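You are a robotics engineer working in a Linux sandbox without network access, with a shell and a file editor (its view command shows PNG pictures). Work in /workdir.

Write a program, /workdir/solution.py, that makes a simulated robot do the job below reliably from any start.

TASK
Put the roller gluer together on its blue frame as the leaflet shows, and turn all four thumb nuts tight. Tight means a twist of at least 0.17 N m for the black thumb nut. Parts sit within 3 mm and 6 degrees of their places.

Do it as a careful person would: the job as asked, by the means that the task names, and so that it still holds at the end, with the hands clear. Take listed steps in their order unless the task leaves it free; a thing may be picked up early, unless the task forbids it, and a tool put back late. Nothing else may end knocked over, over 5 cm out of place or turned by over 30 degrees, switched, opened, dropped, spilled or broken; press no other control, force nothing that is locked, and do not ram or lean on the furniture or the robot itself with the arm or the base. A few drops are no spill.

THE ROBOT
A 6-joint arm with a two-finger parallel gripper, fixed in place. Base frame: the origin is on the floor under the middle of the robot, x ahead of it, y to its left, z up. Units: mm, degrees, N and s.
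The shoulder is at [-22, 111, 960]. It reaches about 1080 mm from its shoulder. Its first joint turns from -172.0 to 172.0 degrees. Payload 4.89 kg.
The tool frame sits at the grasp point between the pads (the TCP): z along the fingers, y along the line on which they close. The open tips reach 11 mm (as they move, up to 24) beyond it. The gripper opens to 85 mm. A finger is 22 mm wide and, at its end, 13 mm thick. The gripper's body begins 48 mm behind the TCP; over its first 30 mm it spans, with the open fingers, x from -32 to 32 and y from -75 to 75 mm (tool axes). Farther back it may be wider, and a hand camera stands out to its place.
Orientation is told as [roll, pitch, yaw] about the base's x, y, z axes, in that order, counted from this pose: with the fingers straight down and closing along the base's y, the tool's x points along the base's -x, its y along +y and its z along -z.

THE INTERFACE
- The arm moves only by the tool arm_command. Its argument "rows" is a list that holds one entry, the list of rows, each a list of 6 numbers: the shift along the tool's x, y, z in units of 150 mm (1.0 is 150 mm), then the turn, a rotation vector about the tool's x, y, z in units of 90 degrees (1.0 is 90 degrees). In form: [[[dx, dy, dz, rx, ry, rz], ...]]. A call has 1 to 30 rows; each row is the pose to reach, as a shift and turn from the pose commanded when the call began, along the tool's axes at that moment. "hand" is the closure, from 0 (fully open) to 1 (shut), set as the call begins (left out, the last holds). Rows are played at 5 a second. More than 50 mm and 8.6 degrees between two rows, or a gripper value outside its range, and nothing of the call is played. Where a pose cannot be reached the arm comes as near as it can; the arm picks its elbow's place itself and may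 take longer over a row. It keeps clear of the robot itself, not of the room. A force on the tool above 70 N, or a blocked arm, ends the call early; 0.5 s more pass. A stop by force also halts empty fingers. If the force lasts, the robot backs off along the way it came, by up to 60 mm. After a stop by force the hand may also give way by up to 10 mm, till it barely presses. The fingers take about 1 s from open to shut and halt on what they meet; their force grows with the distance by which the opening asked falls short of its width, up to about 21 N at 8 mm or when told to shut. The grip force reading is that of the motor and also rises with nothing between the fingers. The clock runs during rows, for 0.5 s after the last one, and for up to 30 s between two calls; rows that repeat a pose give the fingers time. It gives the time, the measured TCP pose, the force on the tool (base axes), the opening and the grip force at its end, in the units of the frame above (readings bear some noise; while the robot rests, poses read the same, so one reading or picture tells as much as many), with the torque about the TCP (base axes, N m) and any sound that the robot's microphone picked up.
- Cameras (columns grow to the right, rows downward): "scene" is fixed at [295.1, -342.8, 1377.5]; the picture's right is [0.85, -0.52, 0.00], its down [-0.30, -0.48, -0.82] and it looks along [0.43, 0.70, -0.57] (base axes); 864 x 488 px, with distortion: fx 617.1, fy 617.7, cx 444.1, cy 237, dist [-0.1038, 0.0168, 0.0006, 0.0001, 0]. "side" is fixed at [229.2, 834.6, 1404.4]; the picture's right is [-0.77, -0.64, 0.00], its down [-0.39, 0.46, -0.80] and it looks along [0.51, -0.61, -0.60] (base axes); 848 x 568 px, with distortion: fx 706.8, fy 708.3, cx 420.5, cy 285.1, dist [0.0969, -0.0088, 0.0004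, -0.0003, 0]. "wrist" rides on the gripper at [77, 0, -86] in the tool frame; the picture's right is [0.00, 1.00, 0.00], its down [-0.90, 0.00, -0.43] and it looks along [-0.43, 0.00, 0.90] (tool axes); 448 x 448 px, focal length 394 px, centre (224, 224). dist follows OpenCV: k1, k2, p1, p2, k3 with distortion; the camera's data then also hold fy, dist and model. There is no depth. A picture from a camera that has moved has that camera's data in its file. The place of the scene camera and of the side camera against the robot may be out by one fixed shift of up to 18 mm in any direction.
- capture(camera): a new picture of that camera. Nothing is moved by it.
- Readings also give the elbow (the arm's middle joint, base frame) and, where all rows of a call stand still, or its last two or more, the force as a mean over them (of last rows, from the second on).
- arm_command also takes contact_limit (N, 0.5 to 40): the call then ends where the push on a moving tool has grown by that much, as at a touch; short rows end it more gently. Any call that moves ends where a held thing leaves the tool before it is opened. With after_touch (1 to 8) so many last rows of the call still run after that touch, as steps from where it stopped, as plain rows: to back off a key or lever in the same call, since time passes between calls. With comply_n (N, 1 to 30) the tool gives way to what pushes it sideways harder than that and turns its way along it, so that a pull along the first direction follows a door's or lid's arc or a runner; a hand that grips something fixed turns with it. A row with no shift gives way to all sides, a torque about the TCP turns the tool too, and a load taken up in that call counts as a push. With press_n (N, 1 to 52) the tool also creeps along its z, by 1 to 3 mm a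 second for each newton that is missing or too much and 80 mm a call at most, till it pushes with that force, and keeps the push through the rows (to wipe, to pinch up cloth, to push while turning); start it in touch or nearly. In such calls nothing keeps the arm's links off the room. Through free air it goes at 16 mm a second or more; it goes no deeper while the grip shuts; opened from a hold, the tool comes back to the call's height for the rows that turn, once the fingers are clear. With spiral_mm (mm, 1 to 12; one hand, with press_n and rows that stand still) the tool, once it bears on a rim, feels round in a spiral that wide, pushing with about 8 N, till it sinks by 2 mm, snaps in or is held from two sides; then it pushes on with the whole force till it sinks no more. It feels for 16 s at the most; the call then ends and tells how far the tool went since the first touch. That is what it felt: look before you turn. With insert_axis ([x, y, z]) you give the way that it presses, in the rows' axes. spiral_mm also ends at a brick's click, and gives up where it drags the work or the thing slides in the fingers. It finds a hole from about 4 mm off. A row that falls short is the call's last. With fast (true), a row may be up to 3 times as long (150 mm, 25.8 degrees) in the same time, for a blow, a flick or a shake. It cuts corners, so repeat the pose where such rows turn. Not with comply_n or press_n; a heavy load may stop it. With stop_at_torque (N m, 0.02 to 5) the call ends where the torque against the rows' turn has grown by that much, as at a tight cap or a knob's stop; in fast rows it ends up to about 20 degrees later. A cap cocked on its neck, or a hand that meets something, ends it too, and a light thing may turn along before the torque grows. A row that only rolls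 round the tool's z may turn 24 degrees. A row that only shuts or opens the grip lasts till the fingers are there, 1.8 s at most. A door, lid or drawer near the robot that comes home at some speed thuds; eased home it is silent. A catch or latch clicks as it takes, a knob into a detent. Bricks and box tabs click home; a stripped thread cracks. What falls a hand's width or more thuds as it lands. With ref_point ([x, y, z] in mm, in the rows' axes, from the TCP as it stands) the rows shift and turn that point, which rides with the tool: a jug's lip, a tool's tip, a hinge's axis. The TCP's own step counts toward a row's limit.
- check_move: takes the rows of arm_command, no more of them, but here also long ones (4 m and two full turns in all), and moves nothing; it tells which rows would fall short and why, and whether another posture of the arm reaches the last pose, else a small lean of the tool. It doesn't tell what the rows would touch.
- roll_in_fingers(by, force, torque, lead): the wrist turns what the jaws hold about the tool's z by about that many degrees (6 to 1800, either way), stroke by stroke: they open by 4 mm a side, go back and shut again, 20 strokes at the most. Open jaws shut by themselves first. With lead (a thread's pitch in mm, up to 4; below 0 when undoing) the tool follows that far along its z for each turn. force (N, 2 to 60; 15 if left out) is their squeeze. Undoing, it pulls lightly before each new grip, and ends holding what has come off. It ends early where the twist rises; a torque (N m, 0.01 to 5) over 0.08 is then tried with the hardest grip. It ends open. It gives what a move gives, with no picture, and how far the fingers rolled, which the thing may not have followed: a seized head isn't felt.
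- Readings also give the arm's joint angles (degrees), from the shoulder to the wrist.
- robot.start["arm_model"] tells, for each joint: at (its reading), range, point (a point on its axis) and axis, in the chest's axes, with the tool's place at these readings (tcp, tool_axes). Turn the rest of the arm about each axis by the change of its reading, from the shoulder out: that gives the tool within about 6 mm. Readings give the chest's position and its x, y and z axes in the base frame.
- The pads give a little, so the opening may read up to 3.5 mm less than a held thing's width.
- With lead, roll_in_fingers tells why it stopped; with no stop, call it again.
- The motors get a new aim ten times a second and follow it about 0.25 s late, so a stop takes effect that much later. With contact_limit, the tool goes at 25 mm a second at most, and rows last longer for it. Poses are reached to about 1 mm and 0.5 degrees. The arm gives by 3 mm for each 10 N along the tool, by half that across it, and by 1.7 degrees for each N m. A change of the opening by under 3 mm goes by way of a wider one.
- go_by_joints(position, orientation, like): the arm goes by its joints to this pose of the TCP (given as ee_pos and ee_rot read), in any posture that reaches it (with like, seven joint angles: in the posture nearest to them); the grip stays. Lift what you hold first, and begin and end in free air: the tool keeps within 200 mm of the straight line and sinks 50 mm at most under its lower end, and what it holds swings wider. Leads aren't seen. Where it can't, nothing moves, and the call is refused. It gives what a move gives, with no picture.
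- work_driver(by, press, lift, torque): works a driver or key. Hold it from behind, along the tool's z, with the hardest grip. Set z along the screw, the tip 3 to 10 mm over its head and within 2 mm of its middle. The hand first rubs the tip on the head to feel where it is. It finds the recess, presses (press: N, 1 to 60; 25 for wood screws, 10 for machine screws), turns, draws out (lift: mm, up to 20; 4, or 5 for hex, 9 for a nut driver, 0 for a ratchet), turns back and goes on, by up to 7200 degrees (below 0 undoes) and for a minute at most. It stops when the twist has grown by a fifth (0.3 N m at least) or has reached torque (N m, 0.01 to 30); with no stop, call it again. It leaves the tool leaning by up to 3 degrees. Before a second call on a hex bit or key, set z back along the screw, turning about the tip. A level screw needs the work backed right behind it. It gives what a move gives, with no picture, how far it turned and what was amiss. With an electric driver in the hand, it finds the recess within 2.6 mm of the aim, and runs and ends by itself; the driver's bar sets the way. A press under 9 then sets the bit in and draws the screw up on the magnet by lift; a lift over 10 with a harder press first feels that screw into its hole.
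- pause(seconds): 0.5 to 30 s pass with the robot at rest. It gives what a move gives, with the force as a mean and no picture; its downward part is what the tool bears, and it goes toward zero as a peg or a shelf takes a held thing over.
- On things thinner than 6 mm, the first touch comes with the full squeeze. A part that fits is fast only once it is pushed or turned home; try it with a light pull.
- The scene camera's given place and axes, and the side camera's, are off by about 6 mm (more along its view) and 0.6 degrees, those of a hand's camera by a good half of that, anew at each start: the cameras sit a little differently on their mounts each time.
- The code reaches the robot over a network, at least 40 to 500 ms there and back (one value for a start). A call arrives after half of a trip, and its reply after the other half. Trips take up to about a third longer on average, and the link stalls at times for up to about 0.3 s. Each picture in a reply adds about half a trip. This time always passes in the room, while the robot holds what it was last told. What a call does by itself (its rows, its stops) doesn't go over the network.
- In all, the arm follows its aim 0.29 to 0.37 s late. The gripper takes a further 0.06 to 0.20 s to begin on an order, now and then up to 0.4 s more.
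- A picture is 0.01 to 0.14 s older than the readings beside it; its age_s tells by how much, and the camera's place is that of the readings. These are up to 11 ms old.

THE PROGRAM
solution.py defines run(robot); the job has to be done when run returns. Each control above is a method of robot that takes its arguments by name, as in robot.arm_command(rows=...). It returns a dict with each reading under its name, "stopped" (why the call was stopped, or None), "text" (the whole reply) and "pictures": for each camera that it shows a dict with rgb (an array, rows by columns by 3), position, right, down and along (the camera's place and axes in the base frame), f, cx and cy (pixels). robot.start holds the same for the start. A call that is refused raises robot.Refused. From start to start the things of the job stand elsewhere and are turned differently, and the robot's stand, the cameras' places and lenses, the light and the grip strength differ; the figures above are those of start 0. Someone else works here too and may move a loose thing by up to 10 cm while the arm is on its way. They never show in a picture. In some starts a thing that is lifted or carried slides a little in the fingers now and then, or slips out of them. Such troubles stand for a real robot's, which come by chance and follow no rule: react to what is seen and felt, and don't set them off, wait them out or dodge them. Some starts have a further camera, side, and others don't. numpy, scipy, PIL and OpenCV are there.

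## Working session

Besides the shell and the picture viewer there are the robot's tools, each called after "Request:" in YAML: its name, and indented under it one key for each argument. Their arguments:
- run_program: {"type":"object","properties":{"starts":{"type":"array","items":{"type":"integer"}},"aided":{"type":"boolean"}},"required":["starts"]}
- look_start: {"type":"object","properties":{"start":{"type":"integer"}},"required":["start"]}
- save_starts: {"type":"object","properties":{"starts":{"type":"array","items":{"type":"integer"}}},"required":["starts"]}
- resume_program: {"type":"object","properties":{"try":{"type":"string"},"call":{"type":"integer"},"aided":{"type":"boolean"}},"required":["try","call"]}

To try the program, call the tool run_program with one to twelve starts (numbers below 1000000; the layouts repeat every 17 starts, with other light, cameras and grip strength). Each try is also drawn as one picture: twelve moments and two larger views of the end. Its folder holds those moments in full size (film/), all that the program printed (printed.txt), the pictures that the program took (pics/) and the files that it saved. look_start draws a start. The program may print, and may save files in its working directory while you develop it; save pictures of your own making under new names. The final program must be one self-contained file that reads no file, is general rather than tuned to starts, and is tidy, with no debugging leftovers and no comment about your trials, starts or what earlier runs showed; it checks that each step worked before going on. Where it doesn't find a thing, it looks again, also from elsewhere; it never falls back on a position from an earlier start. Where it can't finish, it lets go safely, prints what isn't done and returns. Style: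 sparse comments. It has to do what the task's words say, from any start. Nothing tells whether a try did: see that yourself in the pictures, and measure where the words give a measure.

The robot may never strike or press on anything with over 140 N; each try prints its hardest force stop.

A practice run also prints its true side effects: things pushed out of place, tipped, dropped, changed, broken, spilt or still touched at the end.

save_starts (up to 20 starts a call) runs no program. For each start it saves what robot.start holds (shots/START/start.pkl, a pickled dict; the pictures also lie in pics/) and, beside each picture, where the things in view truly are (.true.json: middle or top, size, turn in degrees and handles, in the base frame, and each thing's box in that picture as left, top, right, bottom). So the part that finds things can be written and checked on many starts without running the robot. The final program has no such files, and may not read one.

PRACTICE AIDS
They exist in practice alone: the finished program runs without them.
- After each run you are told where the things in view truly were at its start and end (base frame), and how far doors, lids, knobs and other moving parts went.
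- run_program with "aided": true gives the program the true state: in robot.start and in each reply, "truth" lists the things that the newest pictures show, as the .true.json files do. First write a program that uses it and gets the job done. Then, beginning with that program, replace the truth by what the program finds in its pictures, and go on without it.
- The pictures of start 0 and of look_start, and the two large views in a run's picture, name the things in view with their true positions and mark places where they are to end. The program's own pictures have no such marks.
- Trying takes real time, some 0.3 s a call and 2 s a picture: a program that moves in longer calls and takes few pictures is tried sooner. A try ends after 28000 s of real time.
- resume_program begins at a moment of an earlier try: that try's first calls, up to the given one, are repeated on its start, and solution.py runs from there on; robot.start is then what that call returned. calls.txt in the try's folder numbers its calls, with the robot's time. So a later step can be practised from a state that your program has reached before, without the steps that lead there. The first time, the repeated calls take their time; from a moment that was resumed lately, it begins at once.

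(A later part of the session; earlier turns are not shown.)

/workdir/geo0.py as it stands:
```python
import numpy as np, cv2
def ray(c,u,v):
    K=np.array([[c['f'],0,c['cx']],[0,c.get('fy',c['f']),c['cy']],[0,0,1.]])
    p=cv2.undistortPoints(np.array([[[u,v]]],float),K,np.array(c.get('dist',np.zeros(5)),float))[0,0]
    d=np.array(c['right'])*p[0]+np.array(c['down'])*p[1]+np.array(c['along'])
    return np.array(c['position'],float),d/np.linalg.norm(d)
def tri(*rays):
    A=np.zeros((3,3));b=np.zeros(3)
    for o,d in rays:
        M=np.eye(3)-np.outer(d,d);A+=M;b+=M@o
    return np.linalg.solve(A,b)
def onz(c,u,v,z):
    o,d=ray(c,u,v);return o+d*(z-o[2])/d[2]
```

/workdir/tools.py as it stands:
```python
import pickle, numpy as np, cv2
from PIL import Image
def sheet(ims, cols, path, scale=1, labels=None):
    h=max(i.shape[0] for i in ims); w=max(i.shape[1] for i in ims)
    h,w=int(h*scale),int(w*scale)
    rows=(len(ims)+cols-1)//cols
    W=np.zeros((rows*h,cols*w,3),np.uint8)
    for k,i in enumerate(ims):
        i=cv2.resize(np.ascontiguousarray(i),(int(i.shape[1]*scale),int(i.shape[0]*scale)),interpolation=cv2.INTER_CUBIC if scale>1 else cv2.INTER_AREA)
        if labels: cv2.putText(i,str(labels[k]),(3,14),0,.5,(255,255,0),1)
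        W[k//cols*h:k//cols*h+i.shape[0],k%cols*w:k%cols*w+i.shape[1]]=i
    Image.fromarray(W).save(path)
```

View /workdir/pics/a.png

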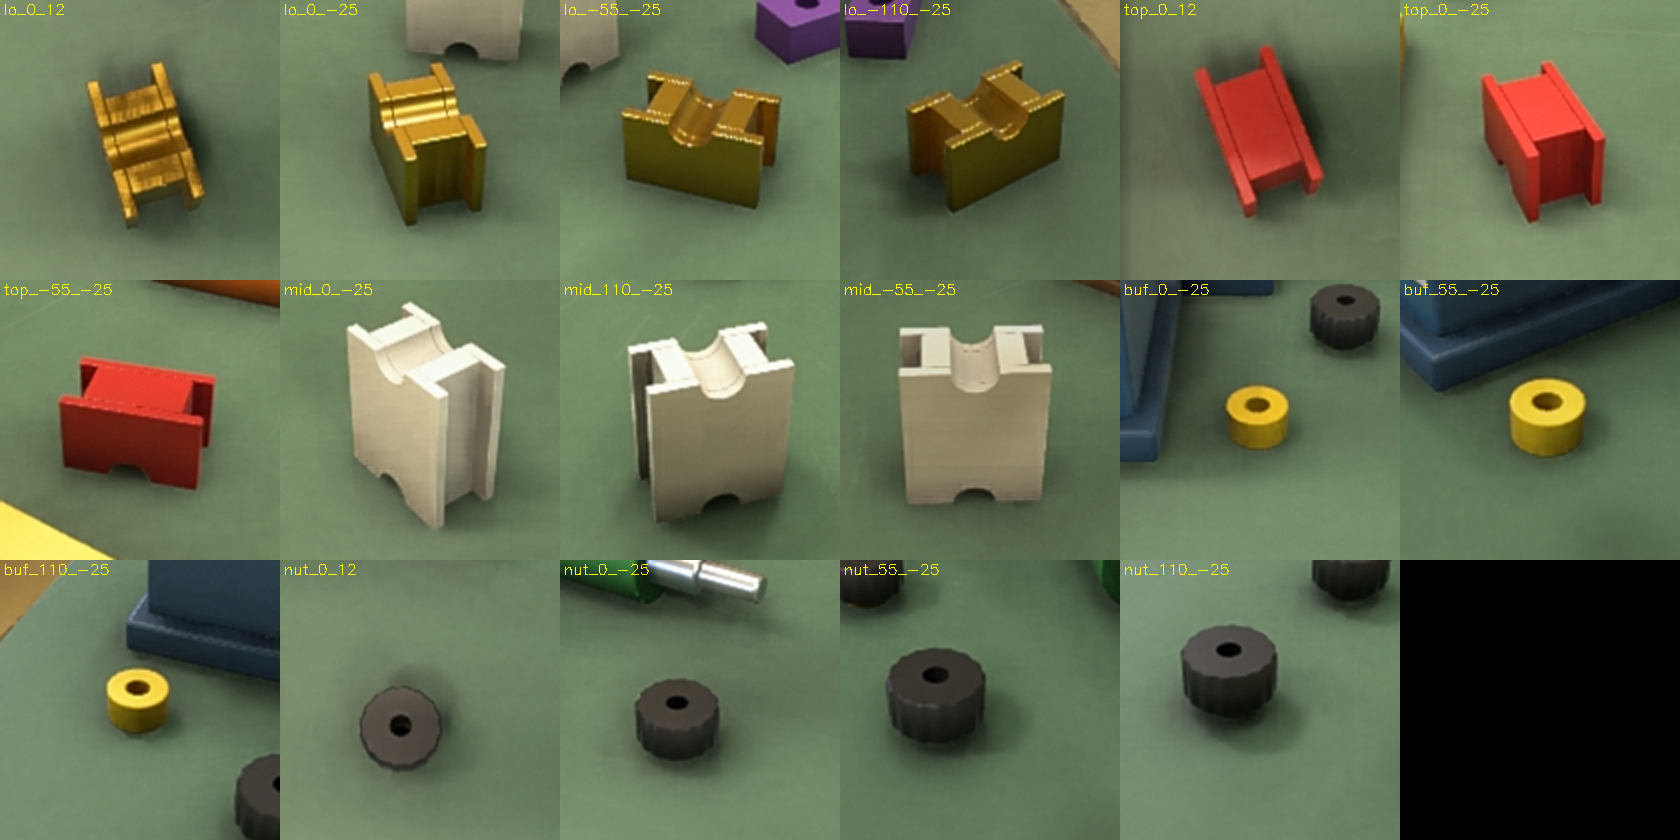

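View /workdir/pics/b.png

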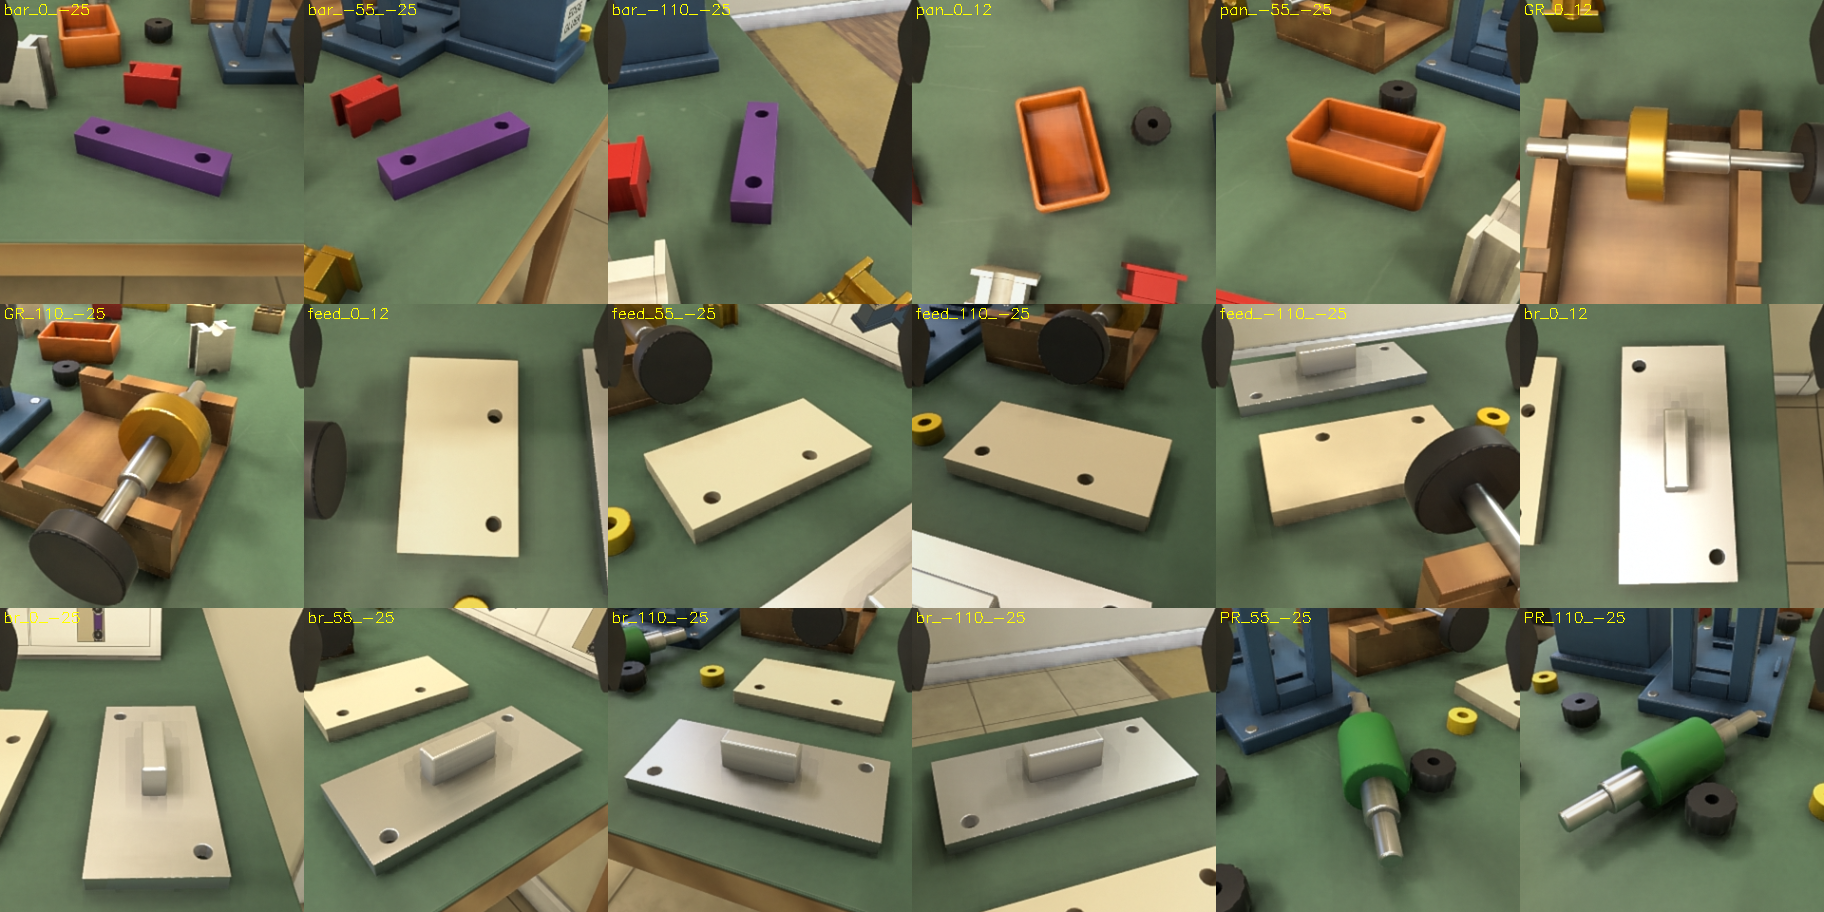

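```bash
cd /workdir; python3 -c "
from tools import *
S=pickle.load(open('runs/007_start0/shots.pkl','rb'))
D={n:p['rgb'] for n,p,_,_ in S}
g=lambda im:(255*(im/255.)**.6).astype('uint8')
N=[n for n in D if n.startswith('side')]
ims=[g(D[n][0:448,280:728]) for n in N]
N2=[n for n in D if n.startswith('grip')]
sheet(ims+[g(D[n]) for n in N2],5,'pics/a.png',.8,N+N2)
"
```

```text
(no output)
```

View /workdir/pics/a.png

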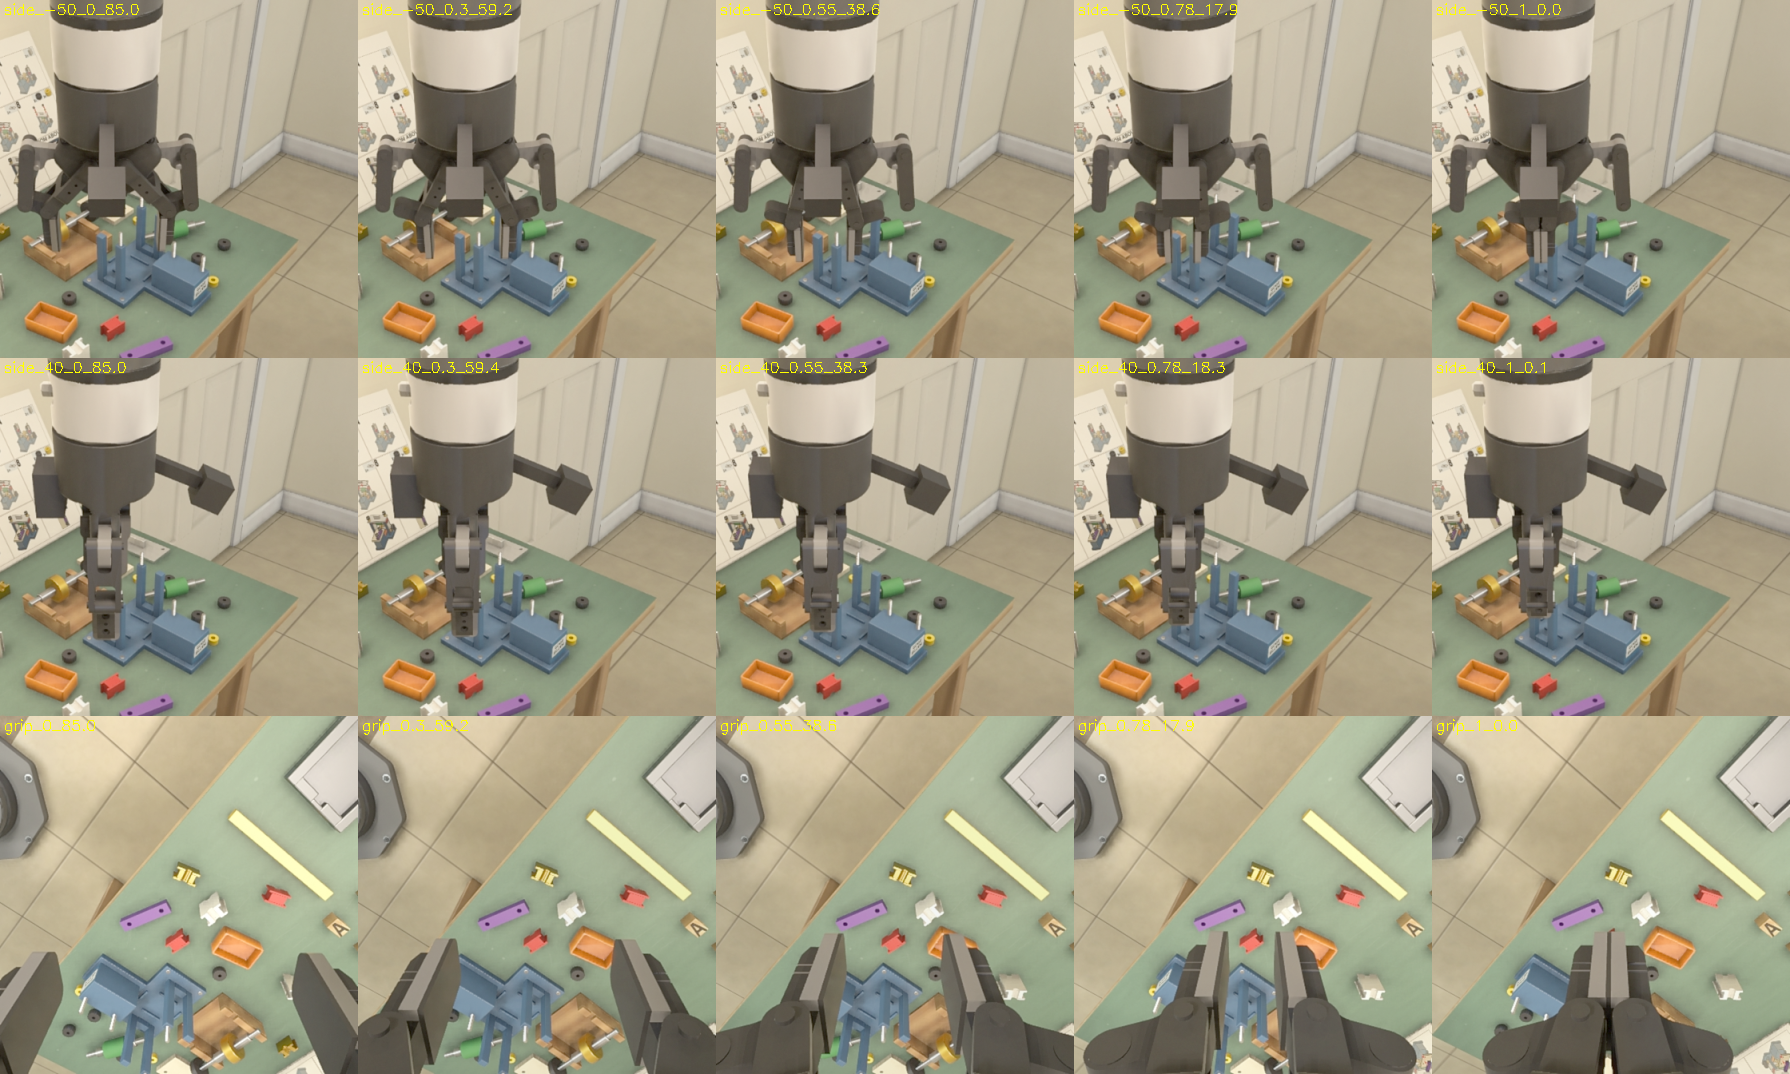

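```bash
cd /workdir; cat > ba0.py <<'E'
from geo0 import *
import pickle
from scipy.optimize import least_squares
from scipy.spatial.transform import Rotation as Rot
S=pickle.load(open('runs/005_start0/shots.pkl','rb'))
D={n:p for n,p,_,_ in S}
N=[n for n in D if n.startswith('frame')]
off={n:np.array([k%4*448,k//4*448]) for k,n in enumerate(N)}
O={
'screwFR':{'frame0':(125,187),'frame45':(609,119),'frame90':(1137,101),'frame135':(1657,142),'frame-90':(663,731),'frametop':(1473,656),'frametop90':(239,1020),'framelow90':(1121,964),'frame-135':(1172,720)},
'screwFL':{'frame0':(312,187),'frame45':(740,245),'frame90':(1134,275),'frame-45':(276,578),'frame-90':(656,562),'frame-135':(1045,602),'frametop':(1654,658),'frametop90':(238,1201),'framelow-90':(1567,978)},
'screwBR':{'frame45':(541,190),'frame90':(1027,101),'frame135':(1583,60),'frame-90':(748,731),'frame-135':(1247,660),'framelow90':(974,963)},
'screwBL':{'frame90':(1043,275),'frame135':(1451,199),'frame-45':(342,649),'frame-90':(766,562),'frame-135':(1119,523),'framelow-90':(1706,979)},
'studBR':{'frame0':(115,367),'frame45':(515,281),'frame90':(1008,183),'frame-45':(205,853),'frametop':(1440,773),'frame135':(1592,139)},
'studFL':{'frame0':(326,308),'frame45':(731,358),'frame90':(1111,373),'frame135':(1495,342),'frametop':(1676,689),'frametop90':(210,1224),'frame-45':(309,689)},
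'studA':{'frame0':(156,63),'frame45':(777,80),'frame90':(1307,204),'frame-45':(46,612),'frametop':(1514,494),'frametop90':(402,1063)},
'studB':{'frame0':(165,177),'frame45':(690,163),'frame90':(1201,203),'frame135':(1662,265),'frame-45':(127,685),'frametop90':(302,1062)},
'postFR':{'frame0':(117,276),'frame45':(581,203),'frame90':(1108,164),'frame135':(1648,188),'frametop':(1456,683),'frametop90':(214,1006)},
'postBL':{'frame0':(307,335),'frame45':(675,358),'frametop':(1662,764),'frametop90':(135,1210),'frame-90':(767,631),'frame-135':(1114,597)},
'blockFL':{'frame0':(236,39),'frame45':(820,113),'frame90':(1290,239),'frametop':(1581,501),'frametop90':(397,1128),'frame-45':(103,533)},
'blockBL':{'frame0':(237,186),'frame45':(722,206),'frame90':(1162,240),'frametop':(1579,628),'frametop90':(269,1128)},
'blockFR':{'frame0':(152,39),'frametop':(1510,500),'frame90':(1305,173)},
'baseFL':{'frame0':(322,173),'frame45':(753,243),'frametop':(1664,647),'frame-45':(276,560),'frame-90':(644,549)},
'baseBL':{'frame-45':(354,651),'frame-90':(778,549),'frame-135':(1121,506),'frame90':(1034,280)},
'ribL0':{'frame0':(252,210),'frametop':(1597,682),'frametop90':(215,1145)},
'ribL1':{'frame0':(252,255),'frametop':(1597,731),'frametop90':(165,1145)},
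'ribB0':{'frame0':(236,275),'frametop':(1581,758),'frametop90':(138,1128)},
}
K=list(O)
def cam(n,h):
    c=D[n];R=np.array([c['right'],c['down'],c['along']]).T
    return c['position']+R@h[:3],R@Rot.from_rotvec(h[3:6],degrees=True).as_matrix()
def res(x):
    r=[]
    for i,k in enumerate(K):
        for n,uv in O[k].items():
            o,R=cam(n,x);q=(x[6+3*i:9+3*i]-o)@R
            r+=list(q[:2]/q[2]*394.2+223.5-(np.array(uv)-off[n]))
    return np.array(r)
x0=np.concatenate([np.zeros(6)]+[tri(*[ray(D[n],*(np.array(uv)-off[n])) for n,uv in O[k].items()]) for k in K])
s=least_squares(res,x0,loss='soft_l1');x=s.x
print(x[:6].round(2),np.median(abs(s.fun)))
P={k:x[6+3*i:9+3*i] for i,k in enumerate(K)}
c=np.mean([P[k] for k in K[:4]],0);c[2]=740
ex=P['screwFR']+P['screwBR']-P['screwFL']-P['screwBL'];a=np.arctan2(ex[1],ex[0]);print(c,np.degrees(a))
R=Rot.from_euler('z',a).as_matrix()
for k in K: print(k,((P[k]-c)@R).round(1))
E
python3 ba0.py
```

```text
[ 2.09 -0.26  0.95 -0.06 -0.47  0.19] 0.3819152576893856
[674.79260904 255.57659085 740.        ] -90.51396066476377
screwFR [ 68.4 -36.9  12.2]
screwFL [-68.3 -36.8  11.8]
screwBR [68.3 36.9 11.4]
screwBL [-68.4  36.8  12. ]
studBR [ 52.8  20.2 130.5]
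studFL [-53.3 -19.8 130.8]
studA [  26.5 -125.7   87.8]
studB [ 26.4 -69.4  88.3]
postFR [ 53.1 -20.3 106.2]
postBL [-52.8  19.7 106.1]
blockFL [ -11.4 -135.6   56.6]
blockBL [-11.8 -54.4  57.9]
blockFR [  33.8 -135.6   58.2]
baseFL [-76.  -45.2   8. ]
baseBL [-74.9  45.2  10.1]
ribL0 [-25.5 -18.7  12.3]
ribL1 [-25.9  18.1  16.1]
ribB0 [-13.9  39.2  12.2]
```

```bash
mkdir -p /workdir/src; cd /workdir; cat > src/a_geom.py <<'E'
import math

import cv2
import numpy as np
from scipy.spatial.transform import Rotation

X, Y, Z = np.eye(3)
DOWN = np.diag([-1.0, 1.0, -1.0])


# ---------------------------------------------------------------- poses

def turn(axis, degrees):
    return Rotation.from_rotvec(np.asarray(axis, float) * degrees, degrees=True).as_matrix()


def pose(p=(0, 0, 0), R=None):
    T = np.eye(4)
    T[:3, 3] = p
    if R is not None:
        T[:3, :3] = R
    return T


def flat(x, y, z, yaw=0.0):
    return pose((x, y, z), turn(Z, yaw))


def inv(T):
    return pose(-T[:3, :3].T @ T[:3, 3], T[:3, :3].T)


def apply(T, points):
    return np.asarray(points, float) @ T[:3, :3].T + T[:3, 3]


def shifted(T, by):
    return pose(T[:3, 3] + by, T[:3, :3])


def nudged(T, d):
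    """T shifted by d[:3] and turned about its own origin by d[3:] degrees, in the outer axes."""
    return pose(T[:3, 3] + d[:3], turn(d[3:], 1) @ T[:3, :3])


def rotvec(R):
    return Rotation.from_matrix(R).as_rotvec(degrees=True)


def norm(v):
    return float(np.linalg.norm(v))


def unit(v):
    return np.asarray(v, float) / max(norm(v), 1e-12)


def angle(a, b):
    return math.degrees(math.acos(np.clip(unit(a) @ unit(b), -1, 1)))


def yaw_of(v):
    return math.degrees(math.atan2(v[1], v[0]))


def gap(A, B):
    return norm(A[:3, 3] - B[:3, 3]), norm(rotvec(A[:3, :3] @ B[:3, :3].T))


# ---------------------------------------------------------------- solids

class Box:
    def __init__(self, centre, size, paint=None):
        self.c, self.h, self.paint = np.array(centre, float), np.array(size, float) / 2, paint

    def distance(self, p):
        q = np.abs(p - self.c) - self.h
        return np.linalg.norm(np.maximum(q, 0), axis=-1) + np.minimum(q.max(-1), 0)

    def span(self, o, d):
        d = np.where(np.abs(d) < 1e-9, 1e-9, d)
        a, b = (self.c - self.h - o) / d, (self.c + self.h - o) / d
        return np.minimum(a, b).max(-1), np.maximum(a, b).min(-1)

    def edges(self, step):
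        for k in range(3):
            n = max(2, round(2 * self.h[k] / step))
            for i in (-1, 1):
                for j in (-1, 1):
                    p = np.tile(np.roll([0.0, i, j], k), (n, 1))
                    p[:, k] = (np.arange(n) + 0.5) * 2 / n - 1
                    yield self.c + p * self.h, np.tile(np.eye(3)[k], (n, 1))

    def outline(self, eye, step):
        return []

    def skin(self, step):
        axes = [np.linspace(-1, 1, max(2, math.ceil(2 * h / step) + 1)) for h in self.h]
        g = np.stack(np.meshgrid(*axes), -1).reshape(-1, 3)
        return self.c + g[np.abs(g).max(1) > 0.999] * self.h


class Cyl:
    def __init__(self, centre, axis, diameter, length, paint=None):
        self.c, self.k, self.r, self.l, self.paint = np.array(centre, float), axis, diameter / 2, length / 2, paint
        self.a, self.u, self.v = np.roll(np.eye(3), -axis, 0)

    def distance(self, p):
        p = p - self.c
        a, b = np.hypot(p @ self.u, p @ self.v) - self.r, np.abs(p[..., self.k]) - self.l
        return np.hypot(np.maximum(a, 0), np.maximum(b, 0)) + np.minimum(np.maximum(a, b), 0)

    def span(self, o, d):
        o = o - self.c
        ou, ov, du, dv = o @ self.u, o @ self.v, d @ self.u, d @ self.v
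        a, b = du * du + dv * dv + 1e-12, ou * du + ov * dv
        root = b * b - a * (ou * ou + ov * ov - self.r ** 2)
        s = np.sqrt(np.maximum(root, 0))
        da = np.where(np.abs(d[..., self.k]) < 1e-9, 1e-9, d[..., self.k])
        e, f = (-self.l - o[..., self.k]) / da, (self.l - o[..., self.k]) / da
        near, far = np.maximum((-b - s) / a, np.minimum(e, f)), np.minimum((-b + s) / a, np.maximum(e, f))
        return near, np.where(root > 0, far, -1e9)

    def ring(self, step):
        t = np.linspace(0, 2 * np.pi, max(12, round(2 * np.pi * self.r / step)), endpoint=False)[:, None] + 0.1
        return np.cos(t) * self.u + np.sin(t) * self.v

    def edges(self, step):
        out = self.ring(step)
        for end in (-1, 1):
            yield self.c + end * self.l * self.a + self.r * out, np.cross(self.a, out)

    def outline(self, eye, step):
        e = eye - self.c
        e = e - (e @ self.a) * self.a
        if norm(e) < 1.2 * self.r:
            return []
        n = max(2, round(2 * self.l / step))
        line = self.c + ((np.arange(n) + 0.5) * 2 / n - 1)[:, None] * self.l * self.a
        cos = self.r / norm(e)
        side = np.cross(self.a, unit(e)) * math.sqrt(1 - cos * cos)
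        return [(line + self.r * (cos * unit(e) + s * side), np.tile(self.a, (n, 1))) for s in (-1, 1)]

    def skin(self, step):
        out = self.ring(step)
        along = np.linspace(-self.l, self.l, max(2, math.ceil(2 * self.l / step) + 1))
        rings = [(t, self.r) for t in along] + [(t, r) for t in along[[0, -1]] for r in np.arange(self.r - step, 0, -step)]
        return self.c + np.concatenate([t * self.a + r * out for t, r in rings])


class Shape:
    """A union of boxes and cylinders, less some cuts."""

    def __init__(self, solids, cuts=(), step=2.0):
        self.solids, self.cuts, self.step = solids, cuts, step
        found = [(p, t, np.full(len(p), i if i < len(solids) else 0))
                 for i, s in enumerate([*solids, *cuts]) for p, t in s.edges(step)]
        p, t, owner = map(np.concatenate, zip(*found))
        u = np.cross(t, np.where(np.abs(t[:, 2:]) > 0.9, X, Z))
        u = np.where(np.abs(t[:, :1]) + np.abs(t[:, 2:]) < 1e-6, X, u)
        u /= np.linalg.norm(u, axis=1, keepdims=True)
        v = np.cross(t, u)
        filled = sum(self.distance(p + 0.4 * (math.cos(a) * u + math.sin(a) * v)) < 0
                     for a in (np.arange(8) + 0.5) * np.pi / 4)
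        crease = filled % 4 != 0
        self.points, self.tangents, self.owner = p[crease], t[crease], owner[crease]
        self.skin = np.concatenate([s.skin(4.0) for s in solids])
        self.lo, self.hi = self.skin.min(0), self.skin.max(0)
        self.radius = float(np.linalg.norm(self.skin, axis=1).max())
        self.corners = np.stack(np.meshgrid(*zip(self.lo, self.hi)), -1).reshape(-1, 3)

    def distance(self, p):
        d = np.min([s.distance(p) for s in self.solids], 0)
        for cut in self.cuts:
            d = np.maximum(d, -cut.distance(p))
        return d

    def cast(self, o, d):
        """Where rays o + t d first meet the shape (inf for a miss), and which solid they meet."""
        holes = [cut.span(o, d) for cut in self.cuts]
        hits = []
        for solid in self.solids:
            near, far = solid.span(o, d)
            for a, b in holes:
                near = np.where((a <= near + 1e-6) & (b > near), b, near)
            hits.append(np.where((near < far - 1e-6) & (far > 0), near, np.inf))
        return np.min(hits, 0), np.argmin(hits, 0)

    def hides(self, eye, p, slack=0.7):
        d = p - eye
        length = np.linalg.norm(d, axis=1)
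        return self.cast(eye, d / length[:, None])[0] < length - slack

    def seen_edges(self, eye):
        found = [(self.points, self.tangents, self.owner)]
        for i, solid in enumerate(self.solids):
            found += [(p, t, np.full(len(p), i)) for p, t in solid.outline(eye, self.step)]
        p, t, owner = map(np.concatenate, zip(*found))
        seen = ~self.hides(eye, p) & (self.distance(p) > -0.2)
        return p[seen], t[seen], owner[seen]
E
cat > fitdim.py <<'E'
import sys; sys.path.insert(0,'src')
from a_geom import *
import pickle
from tools import *
from scipy.optimize import least_squares
F0,C0=394.2,223.5
def camT(c,h):
    T=pose(c['position'],Rotation.from_matrix(np.array([c['right'],c['down'],c['along']]).T).as_matrix())
    return T@pose(h[:3],turn(h[3:6],1))
def proj(T,p):
    q=apply(inv(T),p); return q[:,:2]/q[:,2:]*F0+C0
def samp(im,uv):
    sh=uv.shape[:-1]; uv=uv.reshape(sh[0],-1,2).astype('f4')
    return cv2.remap(im,uv[...,0],uv[...,1],cv2.INTER_CUBIC,borderMode=cv2.BORDER_REPLICATE).reshape(*sh,-1)
def search(im,uv,n,R):
    s=np.arange(-R-1,R+1.01,.25); t=n[:,::-1]*[1,-1]
    pr=sum(samp(im,uv[:,None]+s[None,:,None]*n[:,None]+k*t[:,None]) for k in(-1,0,1))/3
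    g=np.linalg.norm(pr[:,6:]-pr[:,:-6],axis=2); s=s[3:-3]
    pk=np.zeros_like(g); pk[:,1:-1]=g[:,1:-1]*((g[:,1:-1]>=g[:,2:])&(g[:,1:-1]>=g[:,:-2]))
    sc=np.minimum(pk,40)**.5*np.exp(-.5*(s/(R*.7))**2); j=sc.argmax(1); i=np.arange(len(j))
    j=np.clip(j,1,len(s)-2); a,b,c=g[i,j-1],g[i,j],g[i,j+1]
    return s[j]+.25*np.clip(.5*(a-c)/np.minimum(a-2*b+c,-1e-6),-1,1),pk[i,j]
def bind(sh,p):
    # which primitive each sample lies on, and its normalised place there
    prims=[*sh.solids,*sh.cuts]; d=np.array([abs(s.distance(p)) for s in prims])
    def edgy(s):
        if isinstance(s,Box): return np.sort(abs(abs(p-s.c)-s.h),1)[:,:2].sum(1)
        q=p-s.c; return abs(np.hypot(q@s.u,q@s.v)-s.r)+.01*abs(abs(q@s.a)-s.l).clip(0,1)
    k=(d+np.array([edgy(s) for s in prims])).argmin(0)
    C,H=ch(prims); return k,(p-C[k])/H[k]
def ch(prims):
    return np.array([s.c for s in prims]),np.array([s.h if isinstance(s,Box) else s.a*s.l+(1-s.a)*s.r for s in prims])
def fit(build,dims,views,T0,h0,free_h=False,Rs=(4,3,2,1.5,1.5),dof=(0,1,5),fixed=(),step=2,out=None,half=224,mask=None):
    keys=[k for k in dims if k not in fixed]; d=dict(dims); T=T0.copy(); h=np.array(h0,float)
    ims=[cv2.GaussianBlur(v['rgb'].astype('f4'),(0,0),.6) for v in views]
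    for R in Rs:
        sh=Shape(*build(d),step=step); obs=[]
        for v,im in zip(views,ims):
            Tc=camT(v,h); p,t,_=sh.seen_edges(apply(inv(T),Tc[:3,3]))
            uv=proj(Tc,apply(T,p)); tt=proj(Tc,apply(T,p+t))-uv; L=np.linalg.norm(tt,axis=1); n=(tt/L[:,None])[:,::-1]*[1,-1]
            ok=(uv>4).all(1)&(uv<443).all(1)&(L>.4)&~((uv[:,1]>290)&(abs(uv[:,0]-224)>135))
            if mask: ok&=mask(p)
            if ok.sum()<3: continue
            p,uv,n=p[ok],uv[ok],n[ok]; s,g=search(im,uv,n,R); ok=g>7
            obs.append((v,*bind(sh,p[ok]),(uv+s[:,None]*n)[ok],n[ok],np.minimum(g[ok],30)/30))
        def unpack(x):
            dd=dict(d); dd.update(zip(keys,x[:len(keys)])); e=np.zeros(6); e[list(dof)]=x[len(keys):len(keys)+len(dof)]
            return dd,nudged(T,e),(x[-6:] if free_h else h)
        def res(x):
            dd,TT,hh=unpack(x); b=build(dd); C,H=ch([*b[0],*b[1]])
            r=[((proj(camT(v,hh),apply(TT,C[k]+q*H[k]))-uv)*n).sum(1)*w for v,k,q,uv,n,w in obs]
            return np.concatenate(r+[.1*(x[:len(keys)]-[dims[k] for k in keys])])
        x0=np.r_[[d[k] for k in keys],np.zeros(len(dof)),h if free_h else []]
        s=least_squares(res,x0,loss='cauchy',f_scale=max(.35,R/5),max_nfev=15); d,T,h=unpack(s.x)
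    print('med',np.median(abs(s.fun)).round(2),len(s.fun),'T',T[:3,3].round(2),rotvec(T[:3,:3]).round(2),'h',h.round(2))
    print('  ',{k:round(float(v),1) for k,v in d.items()})
    sh=Shape(*build(d),step=step); pics=[]
    for v in views:
        Tc=camT(v,h); p,t,_=sh.seen_edges(apply(inv(T),Tc[:3,3])); uv=proj(Tc,apply(T,p)); K=3
        im=cv2.resize(v['rgb'],None,fx=K,fy=K,interpolation=cv2.INTER_CUBIC)
        for u in (uv+.5)*K-.5: cv2.circle(im,(int(round(u[0])),int(round(u[1]))),1,(255,0,255),-1)
        pics.append(im[(224-half)*K:(224+half)*K,(224-half)*K:(224+half)*K])
    return d,T,h,pics
def frame(d):
    g=d; S=[Box((0,0,g['bh']/2),(g['bx'],g['by'],g['bh'])),
      Box((g['tx'],(g['ty']-g['by']/2+2)/2,g['bh']/2),(g['tw'],-g['ty']-g['by']/2+2,g['bh'])),
      Box((g['kx'],g['ky'],(g['kh']+5)/2),(g['kw'],g['kl'],g['kh']-5))]
    for sx in(-1,1):
        for sy in(-1,1):
            S.append(Box((sx*g['px'],sy*g['py'],(g['ph']+5)/2),(g['pw'],g['pl'],g['ph']-5)))
            S.append(Cyl((sx*g['sx'],sy*g['sy'],g['sz']-1.5),2,g['sd'],3))
        S.append(Cyl((sx*g['ux'],sx*g['uy'],(g['uh']+100)/2),2,g['ud'],g['uh']-100))
        S.append(Box((sx*g['px'],0,(g['sill']+5)/2),(g['sillw'],30,g['sill']-5)))
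        S.append(Box((sx*g['rx'],0,(g['rh']+5)/2),(g['rw'],g['rl'],g['rh']-5)))
        S.append(Box((0,sx*g['qy'],(g['rh']+5)/2),(g['ql'],g['rw'],g['rh']-5)))
    for y in (g['vy0'],g['vy1']): S.append(Cyl((g['vx'],y,(g['vh']+50)/2),2,g['ud'],g['vh']-50))
    return S,[]
if __name__=='__main__':
    S=pickle.load(open('runs/005_start0/shots.pkl','rb'))
    V=[p for n,p,_,_ in S if n.startswith('frame')]
    d=dict(bh=10,bx=152,by=90,tx=11,ty=-140,tw=58,kx=11,ky=-95,kh=58,kw=46,kl=82,px=53,py=20,ph=106,pw=12,pl=14,sx=68.4,sy=36.9,sz=11.5,sd=7,ux=53,uy=20,uh=131,ud=6,sill=22,sillw=12,rx=25.5,rh=15,rw=3,rl=38,qy=38.5,ql=26,vx=26.5,vy0=-125.7,vy1=-69.5,vh=88)
    d,T,h,pics=fit(frame,d,V,flat(674.8,255.6,740,-90.5),[2.09,-.26,.95,-.06,-.47,.19],True,Rs=(3,3,2,2,1.5,1.5,1.2))
    pickle.dump((d,T,h),open('framefit.pkl','wb'))
    sheet([pics[i][60:1200,100:1240] for i in (2,5,12,13)],2,'pics/a.png',.8)
E
time python3 fitdim.py
```

```text
med 0.28 17438 T [674.39 255.91 740.  ] [ -0.    -0.   -90.08] h [ 1.24 -0.66  4.32 -0.22 -0.26 -0.16]
   {'bh': 10.8, 'bx': 148.1, 'by': 88.5, 'tx': 10.5, 'ty': -138.3, 'tw': 58.8, 'kx': 11.0, 'ky': -93.5, 'kh': 59.2, 'kw': 45.6, 'kl': 79.7, 'px': 52.3, 'py': 19.6, 'ph': 106.4, 'pw': 10.9, 'pl': 12.9, 'sx': 67.5, 'sy': 36.3, 'sz': 12.9, 'sd': 6.9, 'ux': 52.3, 'uy': 19.5, 'uh': 130.7, 'ud': 6.0, 'sill': 23.9, 'sillw': 11.6, 'rx': 25.0, 'rh': 17.0, 'rw': 2.2, 'rl': 38.6, 'qy': 38.0, 'ql': 28.2, 'vx': 26.3, 'vy0': -123.7, 'vy1': -68.3, 'vh': 88.0}
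real	0m46.568s
user	0m55.665s
sys	0m0.984s
```

View /workdir/pics/a.png

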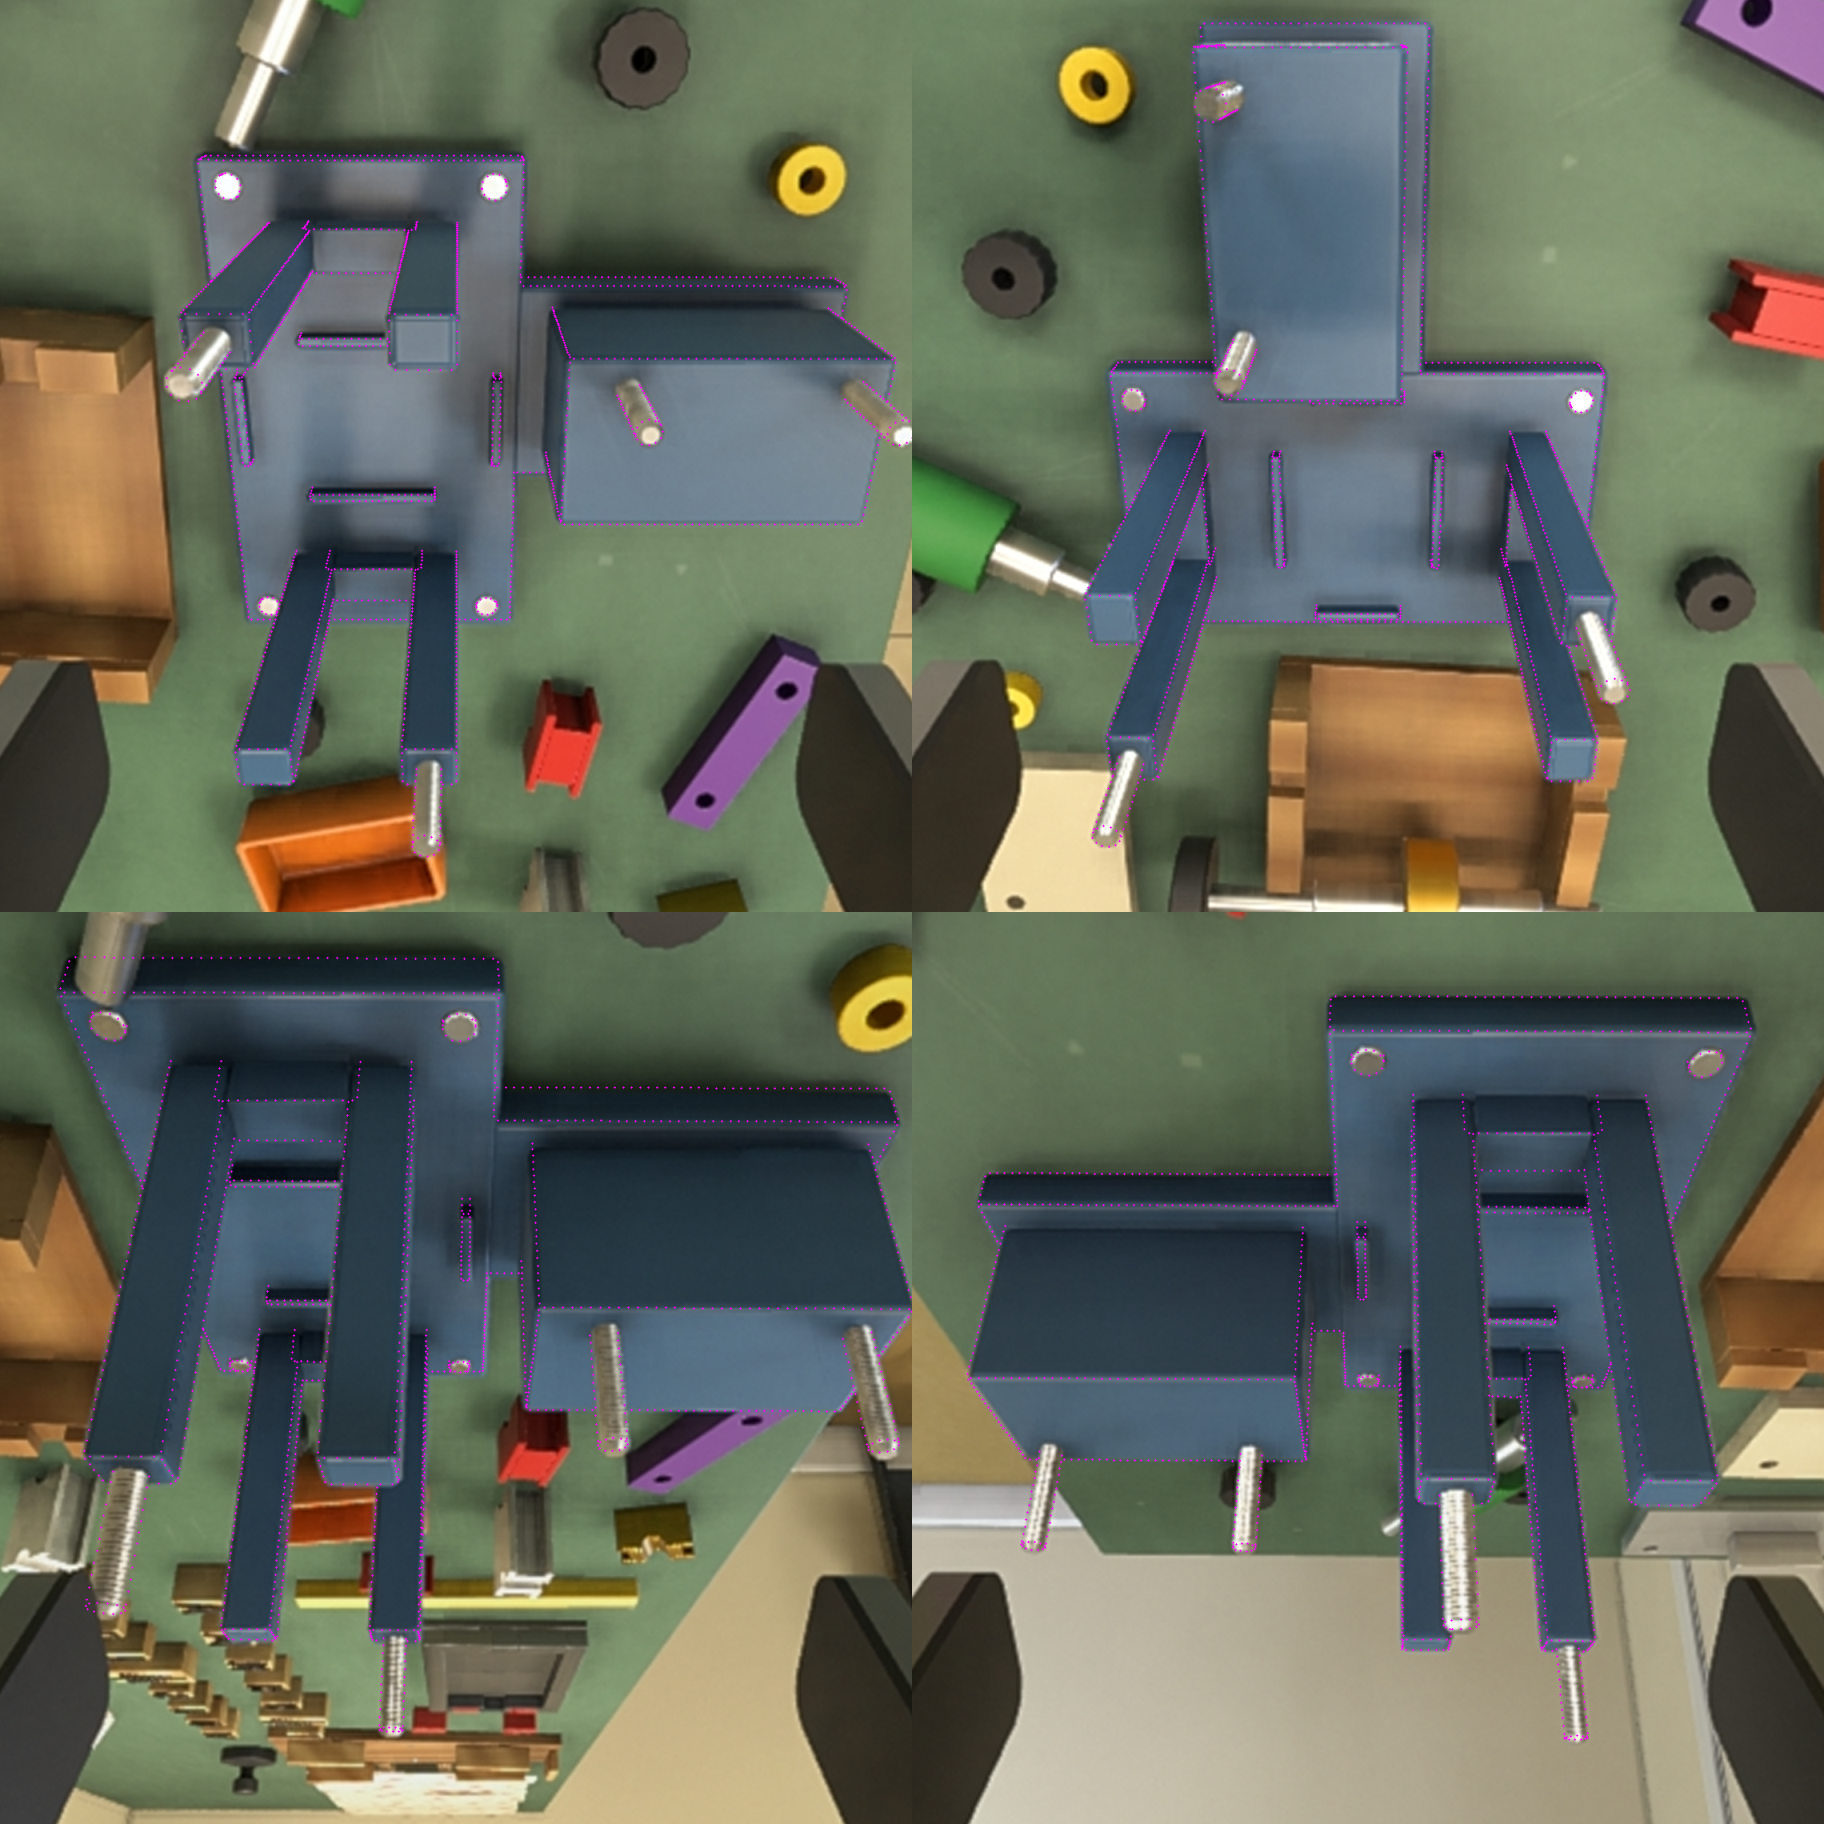

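```bash
cd /workdir; cat > fit2.py <<'E'
from fitdim import *
d,T,h=pickle.load(open('framefit.pkl','rb'))
S=pickle.load(open('runs/005_start0/shots.pkl','rb'))
V=[p for n,p,_,_ in S if n.startswith('frame') or n=='over']
V+=[p for n,p,_,_ in pickle.load(open('runs/003_start0/shots.pkl','rb')) if n=='over']
V+=[p for n,p,_,_ in pickle.load(open('runs/007_start0/shots.pkl','rb')) if n in('grip_0_85.0','bar_-55_-25','buf_0_-25','buf_55_-25','buf_110_-25','PR_55_-25','PR_110_-25','nut_0_-25','nut_55_-25','bar_0_-25','pan_-55_-25')]
V+=[pickle.load(open('shots/0/start.pkl','rb'))['pictures']['wrist']]
d,T,h,pics=fit(frame,d,V,T,h,True,Rs=(3,3,2,2,1.5,1.5,1.2),dof=(0,1,2,5),step=3)
pickle.dump((d,T,h),open('framefit2.pkl','wb'))
E
time python3 fit2.py
```

```text
med 0.28 20212 T [674.24 256.   740.76] [  0.     0.   -89.99] h [ 1.12 -1.07  5.99 -0.32 -0.23 -0.24]
   {'bh': 10.3, 'bx': 147.2, 'by': 88.2, 'tx': 10.3, 'ty': -137.3, 'tw': 58.3, 'kx': 11.0, 'ky': -92.8, 'kh': 58.5, 'kw': 45.3, 'kl': 79.2, 'px': 51.9, 'py': 19.5, 'ph': 105.2, 'pw': 10.8, 'pl': 12.7, 'sx': 67.0, 'sy': 36.0, 'sz': 12.5, 'sd': 6.8, 'ux': 52.0, 'uy': 19.4, 'uh': 129.3, 'ud': 5.9, 'sill': 23.6, 'sillw': 11.6, 'rx': 24.8, 'rh': 16.6, 'rw': 2.1, 'rl': 38.3, 'qy': 37.8, 'ql': 28.2, 'vx': 26.1, 'vy0': -123.0, 'vy1': -68.0, 'vh': 86.6}
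real	0m58.016s
user	1m3.084s
sys	0m1.174s
```

```bash
cd /workdir; cat > fit3.py <<'E'
import fitdim
from fitdim import *
d,T,h=pickle.load(open('framefit2.pkl','rb'))
S=pickle.load(open('runs/005_start0/shots.pkl','rb'))
V=[p for n,p,_,_ in S if n.startswith('frame') or n=='over']
V+=[p for n,p,_,_ in pickle.load(open('runs/003_start0/shots.pkl','rb')) if n=='over']
V+=[p for n,p,_,_ in pickle.load(open('runs/007_start0/shots.pkl','rb')) if n in('grip_0_85.0','bar_-55_-25','buf_0_-25','buf_55_-25','buf_110_-25','PR_55_-25','PR_110_-25','nut_0_-25','nut_55_-25','bar_0_-25','pan_-55_-25')]
V+=[pickle.load(open('shots/0/start.pkl','rb'))['pictures']['wrist']]
# precise point features: screw heads
ims=[cv2.GaussianBlur(v['rgb'].astype('f4'),(0,0),.6) for v in V]
sh=Shape(*frame(d),step=3); obs=[]
for v,im in zip(V,ims):
    Tc=camT(v,h); p,t,_=sh.seen_edges(apply(inv(T),Tc[:3,3]))
    uv=proj(Tc,apply(T,p)); tt=proj(Tc,apply(T,p+t))-uv; L=np.linalg.norm(tt,axis=1); n=(tt/L[:,None])[:,::-1]*[1,-1]
    ok=(uv>4).all(1)&(uv<443).all(1)&(L>.4)&~((uv[:,1]>290)&(abs(uv[:,0]-224)>135))
    p,uv,n=p[ok],uv[ok],n[ok]; s,g=search(im,uv,n,2); ok=g>12
    obs.append((v,*bind(sh,p[ok]),(uv+s[:,None]*n)[ok],n[ok]))
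keys=list(d)
def res(x,free,each=False):
    dd=dict(zip(keys,x)); y=x[len(keys):]; TT=nudged(T,np.r_[y[:3],0,0,y[3]]); hh=y[4:10]; b=frame(dd); C,H=ch(b[0]); r=[]
    f,cx,cy,k1=y[10:14]*free
    for v,k,q,uv,n in obs:
        P=apply(inv(camT(v,hh))@TT,C[k]+q*H[k]); P=P[:,:2]/P[:,2:]; P=P*(1+k1*.01*(P**2).sum(1,keepdims=True))
        r.append(((P*(394.2+f)+223.5+[cx,cy]-uv)*n).sum(1))
    if each: return r
    return np.concatenate(r+[.01*y[10:],.05*(x[:len(keys)]-[d[k] for k in keys])])
for free in ([0,0,0,0],[1,0,0,0],[1,1,1,1]):
    s=least_squares(res,np.r_[[d[k] for k in keys],np.zeros(4),h,np.zeros(4)],loss='cauchy',f_scale=.4,args=(np.array(free),),max_nfev=30)
    print(free,s.cost,s.x[len(keys):].round(2),{k:round(float(v),1) for k,v in zip(keys,s.x) if k in('sx','sy','sz','ux','uy','uh','vx','vy0','vy1','vh','kh','ph','bh','sill')})
    print([round(float(np.median(abs(r))),2) for r in res(s.x,np.array(free),True)])
E
time python3 fit3.py
```

```text
[0, 0, 0, 0] 1382.0074561922481 [ 0.    0.    0.07  0.    1.1  -1.05  5.95 -0.32 -0.22 -0.25  0.    0.
  0.    0.  ] {'bh': 10.3, 'kh': 58.5, 'ph': 105.2, 'sx': 67.0, 'sy': 36.0, 'sz': 12.4, 'ux': 52.0, 'uy': 19.4, 'uh': 129.3, 'sill': 23.6, 'vx': 26.1, 'vy0': -123.0, 'vy1': -68.0, 'vh': 86.6}
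[0.28, 0.3, 0.32, 0.31, 0.41, 0.3, 0.42, 0.33, 0.36, 0.4, 0.33, 0.34, 0.51, 0.51, 0.4, 0.27, 0.32, 0.39, 0.34, 0.29, 0.44, 0.56, 0.38, 0.46, 0.53, 0.41, 0.48, 0.26, 0.42]
[1, 0, 0, 0] 1379.2977870457019 [-0.    0.01  0.11  0.    1.07 -0.99  6.38 -0.31 -0.22 -0.25 -0.74  0.
  0.    0.  ] {'bh': 10.3, 'kh': 58.5, 'ph': 105.2, 'sx': 67.0, 'sy': 36.0, 'sz': 12.4, 'ux': 52.0, 'uy': 19.4, 'uh': 129.2, 'sill': 23.6, 'vx': 26.1, 'vy0': -123.0, 'vy1': -68.0, 'vh': 86.5}
[0.28, 0.3, 0.32, 0.31, 0.41, 0.31, 0.43, 0.33, 0.36, 0.4, 0.34, 0.32, 0.51, 0.52, 0.41, 0.27, 0.32, 0.37, 0.34, 0.28, 0.44, 0.56, 0.38, 0.47, 0.54, 0.39, 0.48, 0.25, 0.43]
[1, 1, 1, 1] 1372.8449173897554 [ 0.01  0.    0.17  0.    1.08 -1.03  6.64 -0.1  -0.28 -0.24 -1.24 -0.42
 -1.48 -0.04] {'bh': 10.3, 'kh': 58.4, 'ph': 105.1, 'sx': 67.1, 'sy': 36.1, 'sz': 12.4, 'ux': 51.9, 'uy': 19.4, 'uh': 129.1, 'sill': 23.5, 'vx': 26.1, 'vy0': -123.0, 'vy1': -68.0, 'vh': 86.4}
[0.27, 0.31, 0.32, 0.28, 0.41, 0.3, 0.42, 0.33, 0.35, 0.4, 0.36, 0.32, 0.51, 0.53, 0.41, 0.26, 0.3, 0.38, 0.37, 0.28, 0.46, 0.52, 0.41, 0.47, 0.52, 0.39, 0.47, 0.23, 0.43]
real	0m26.359s
user	0m29.967s
sys	0m0.620s
```

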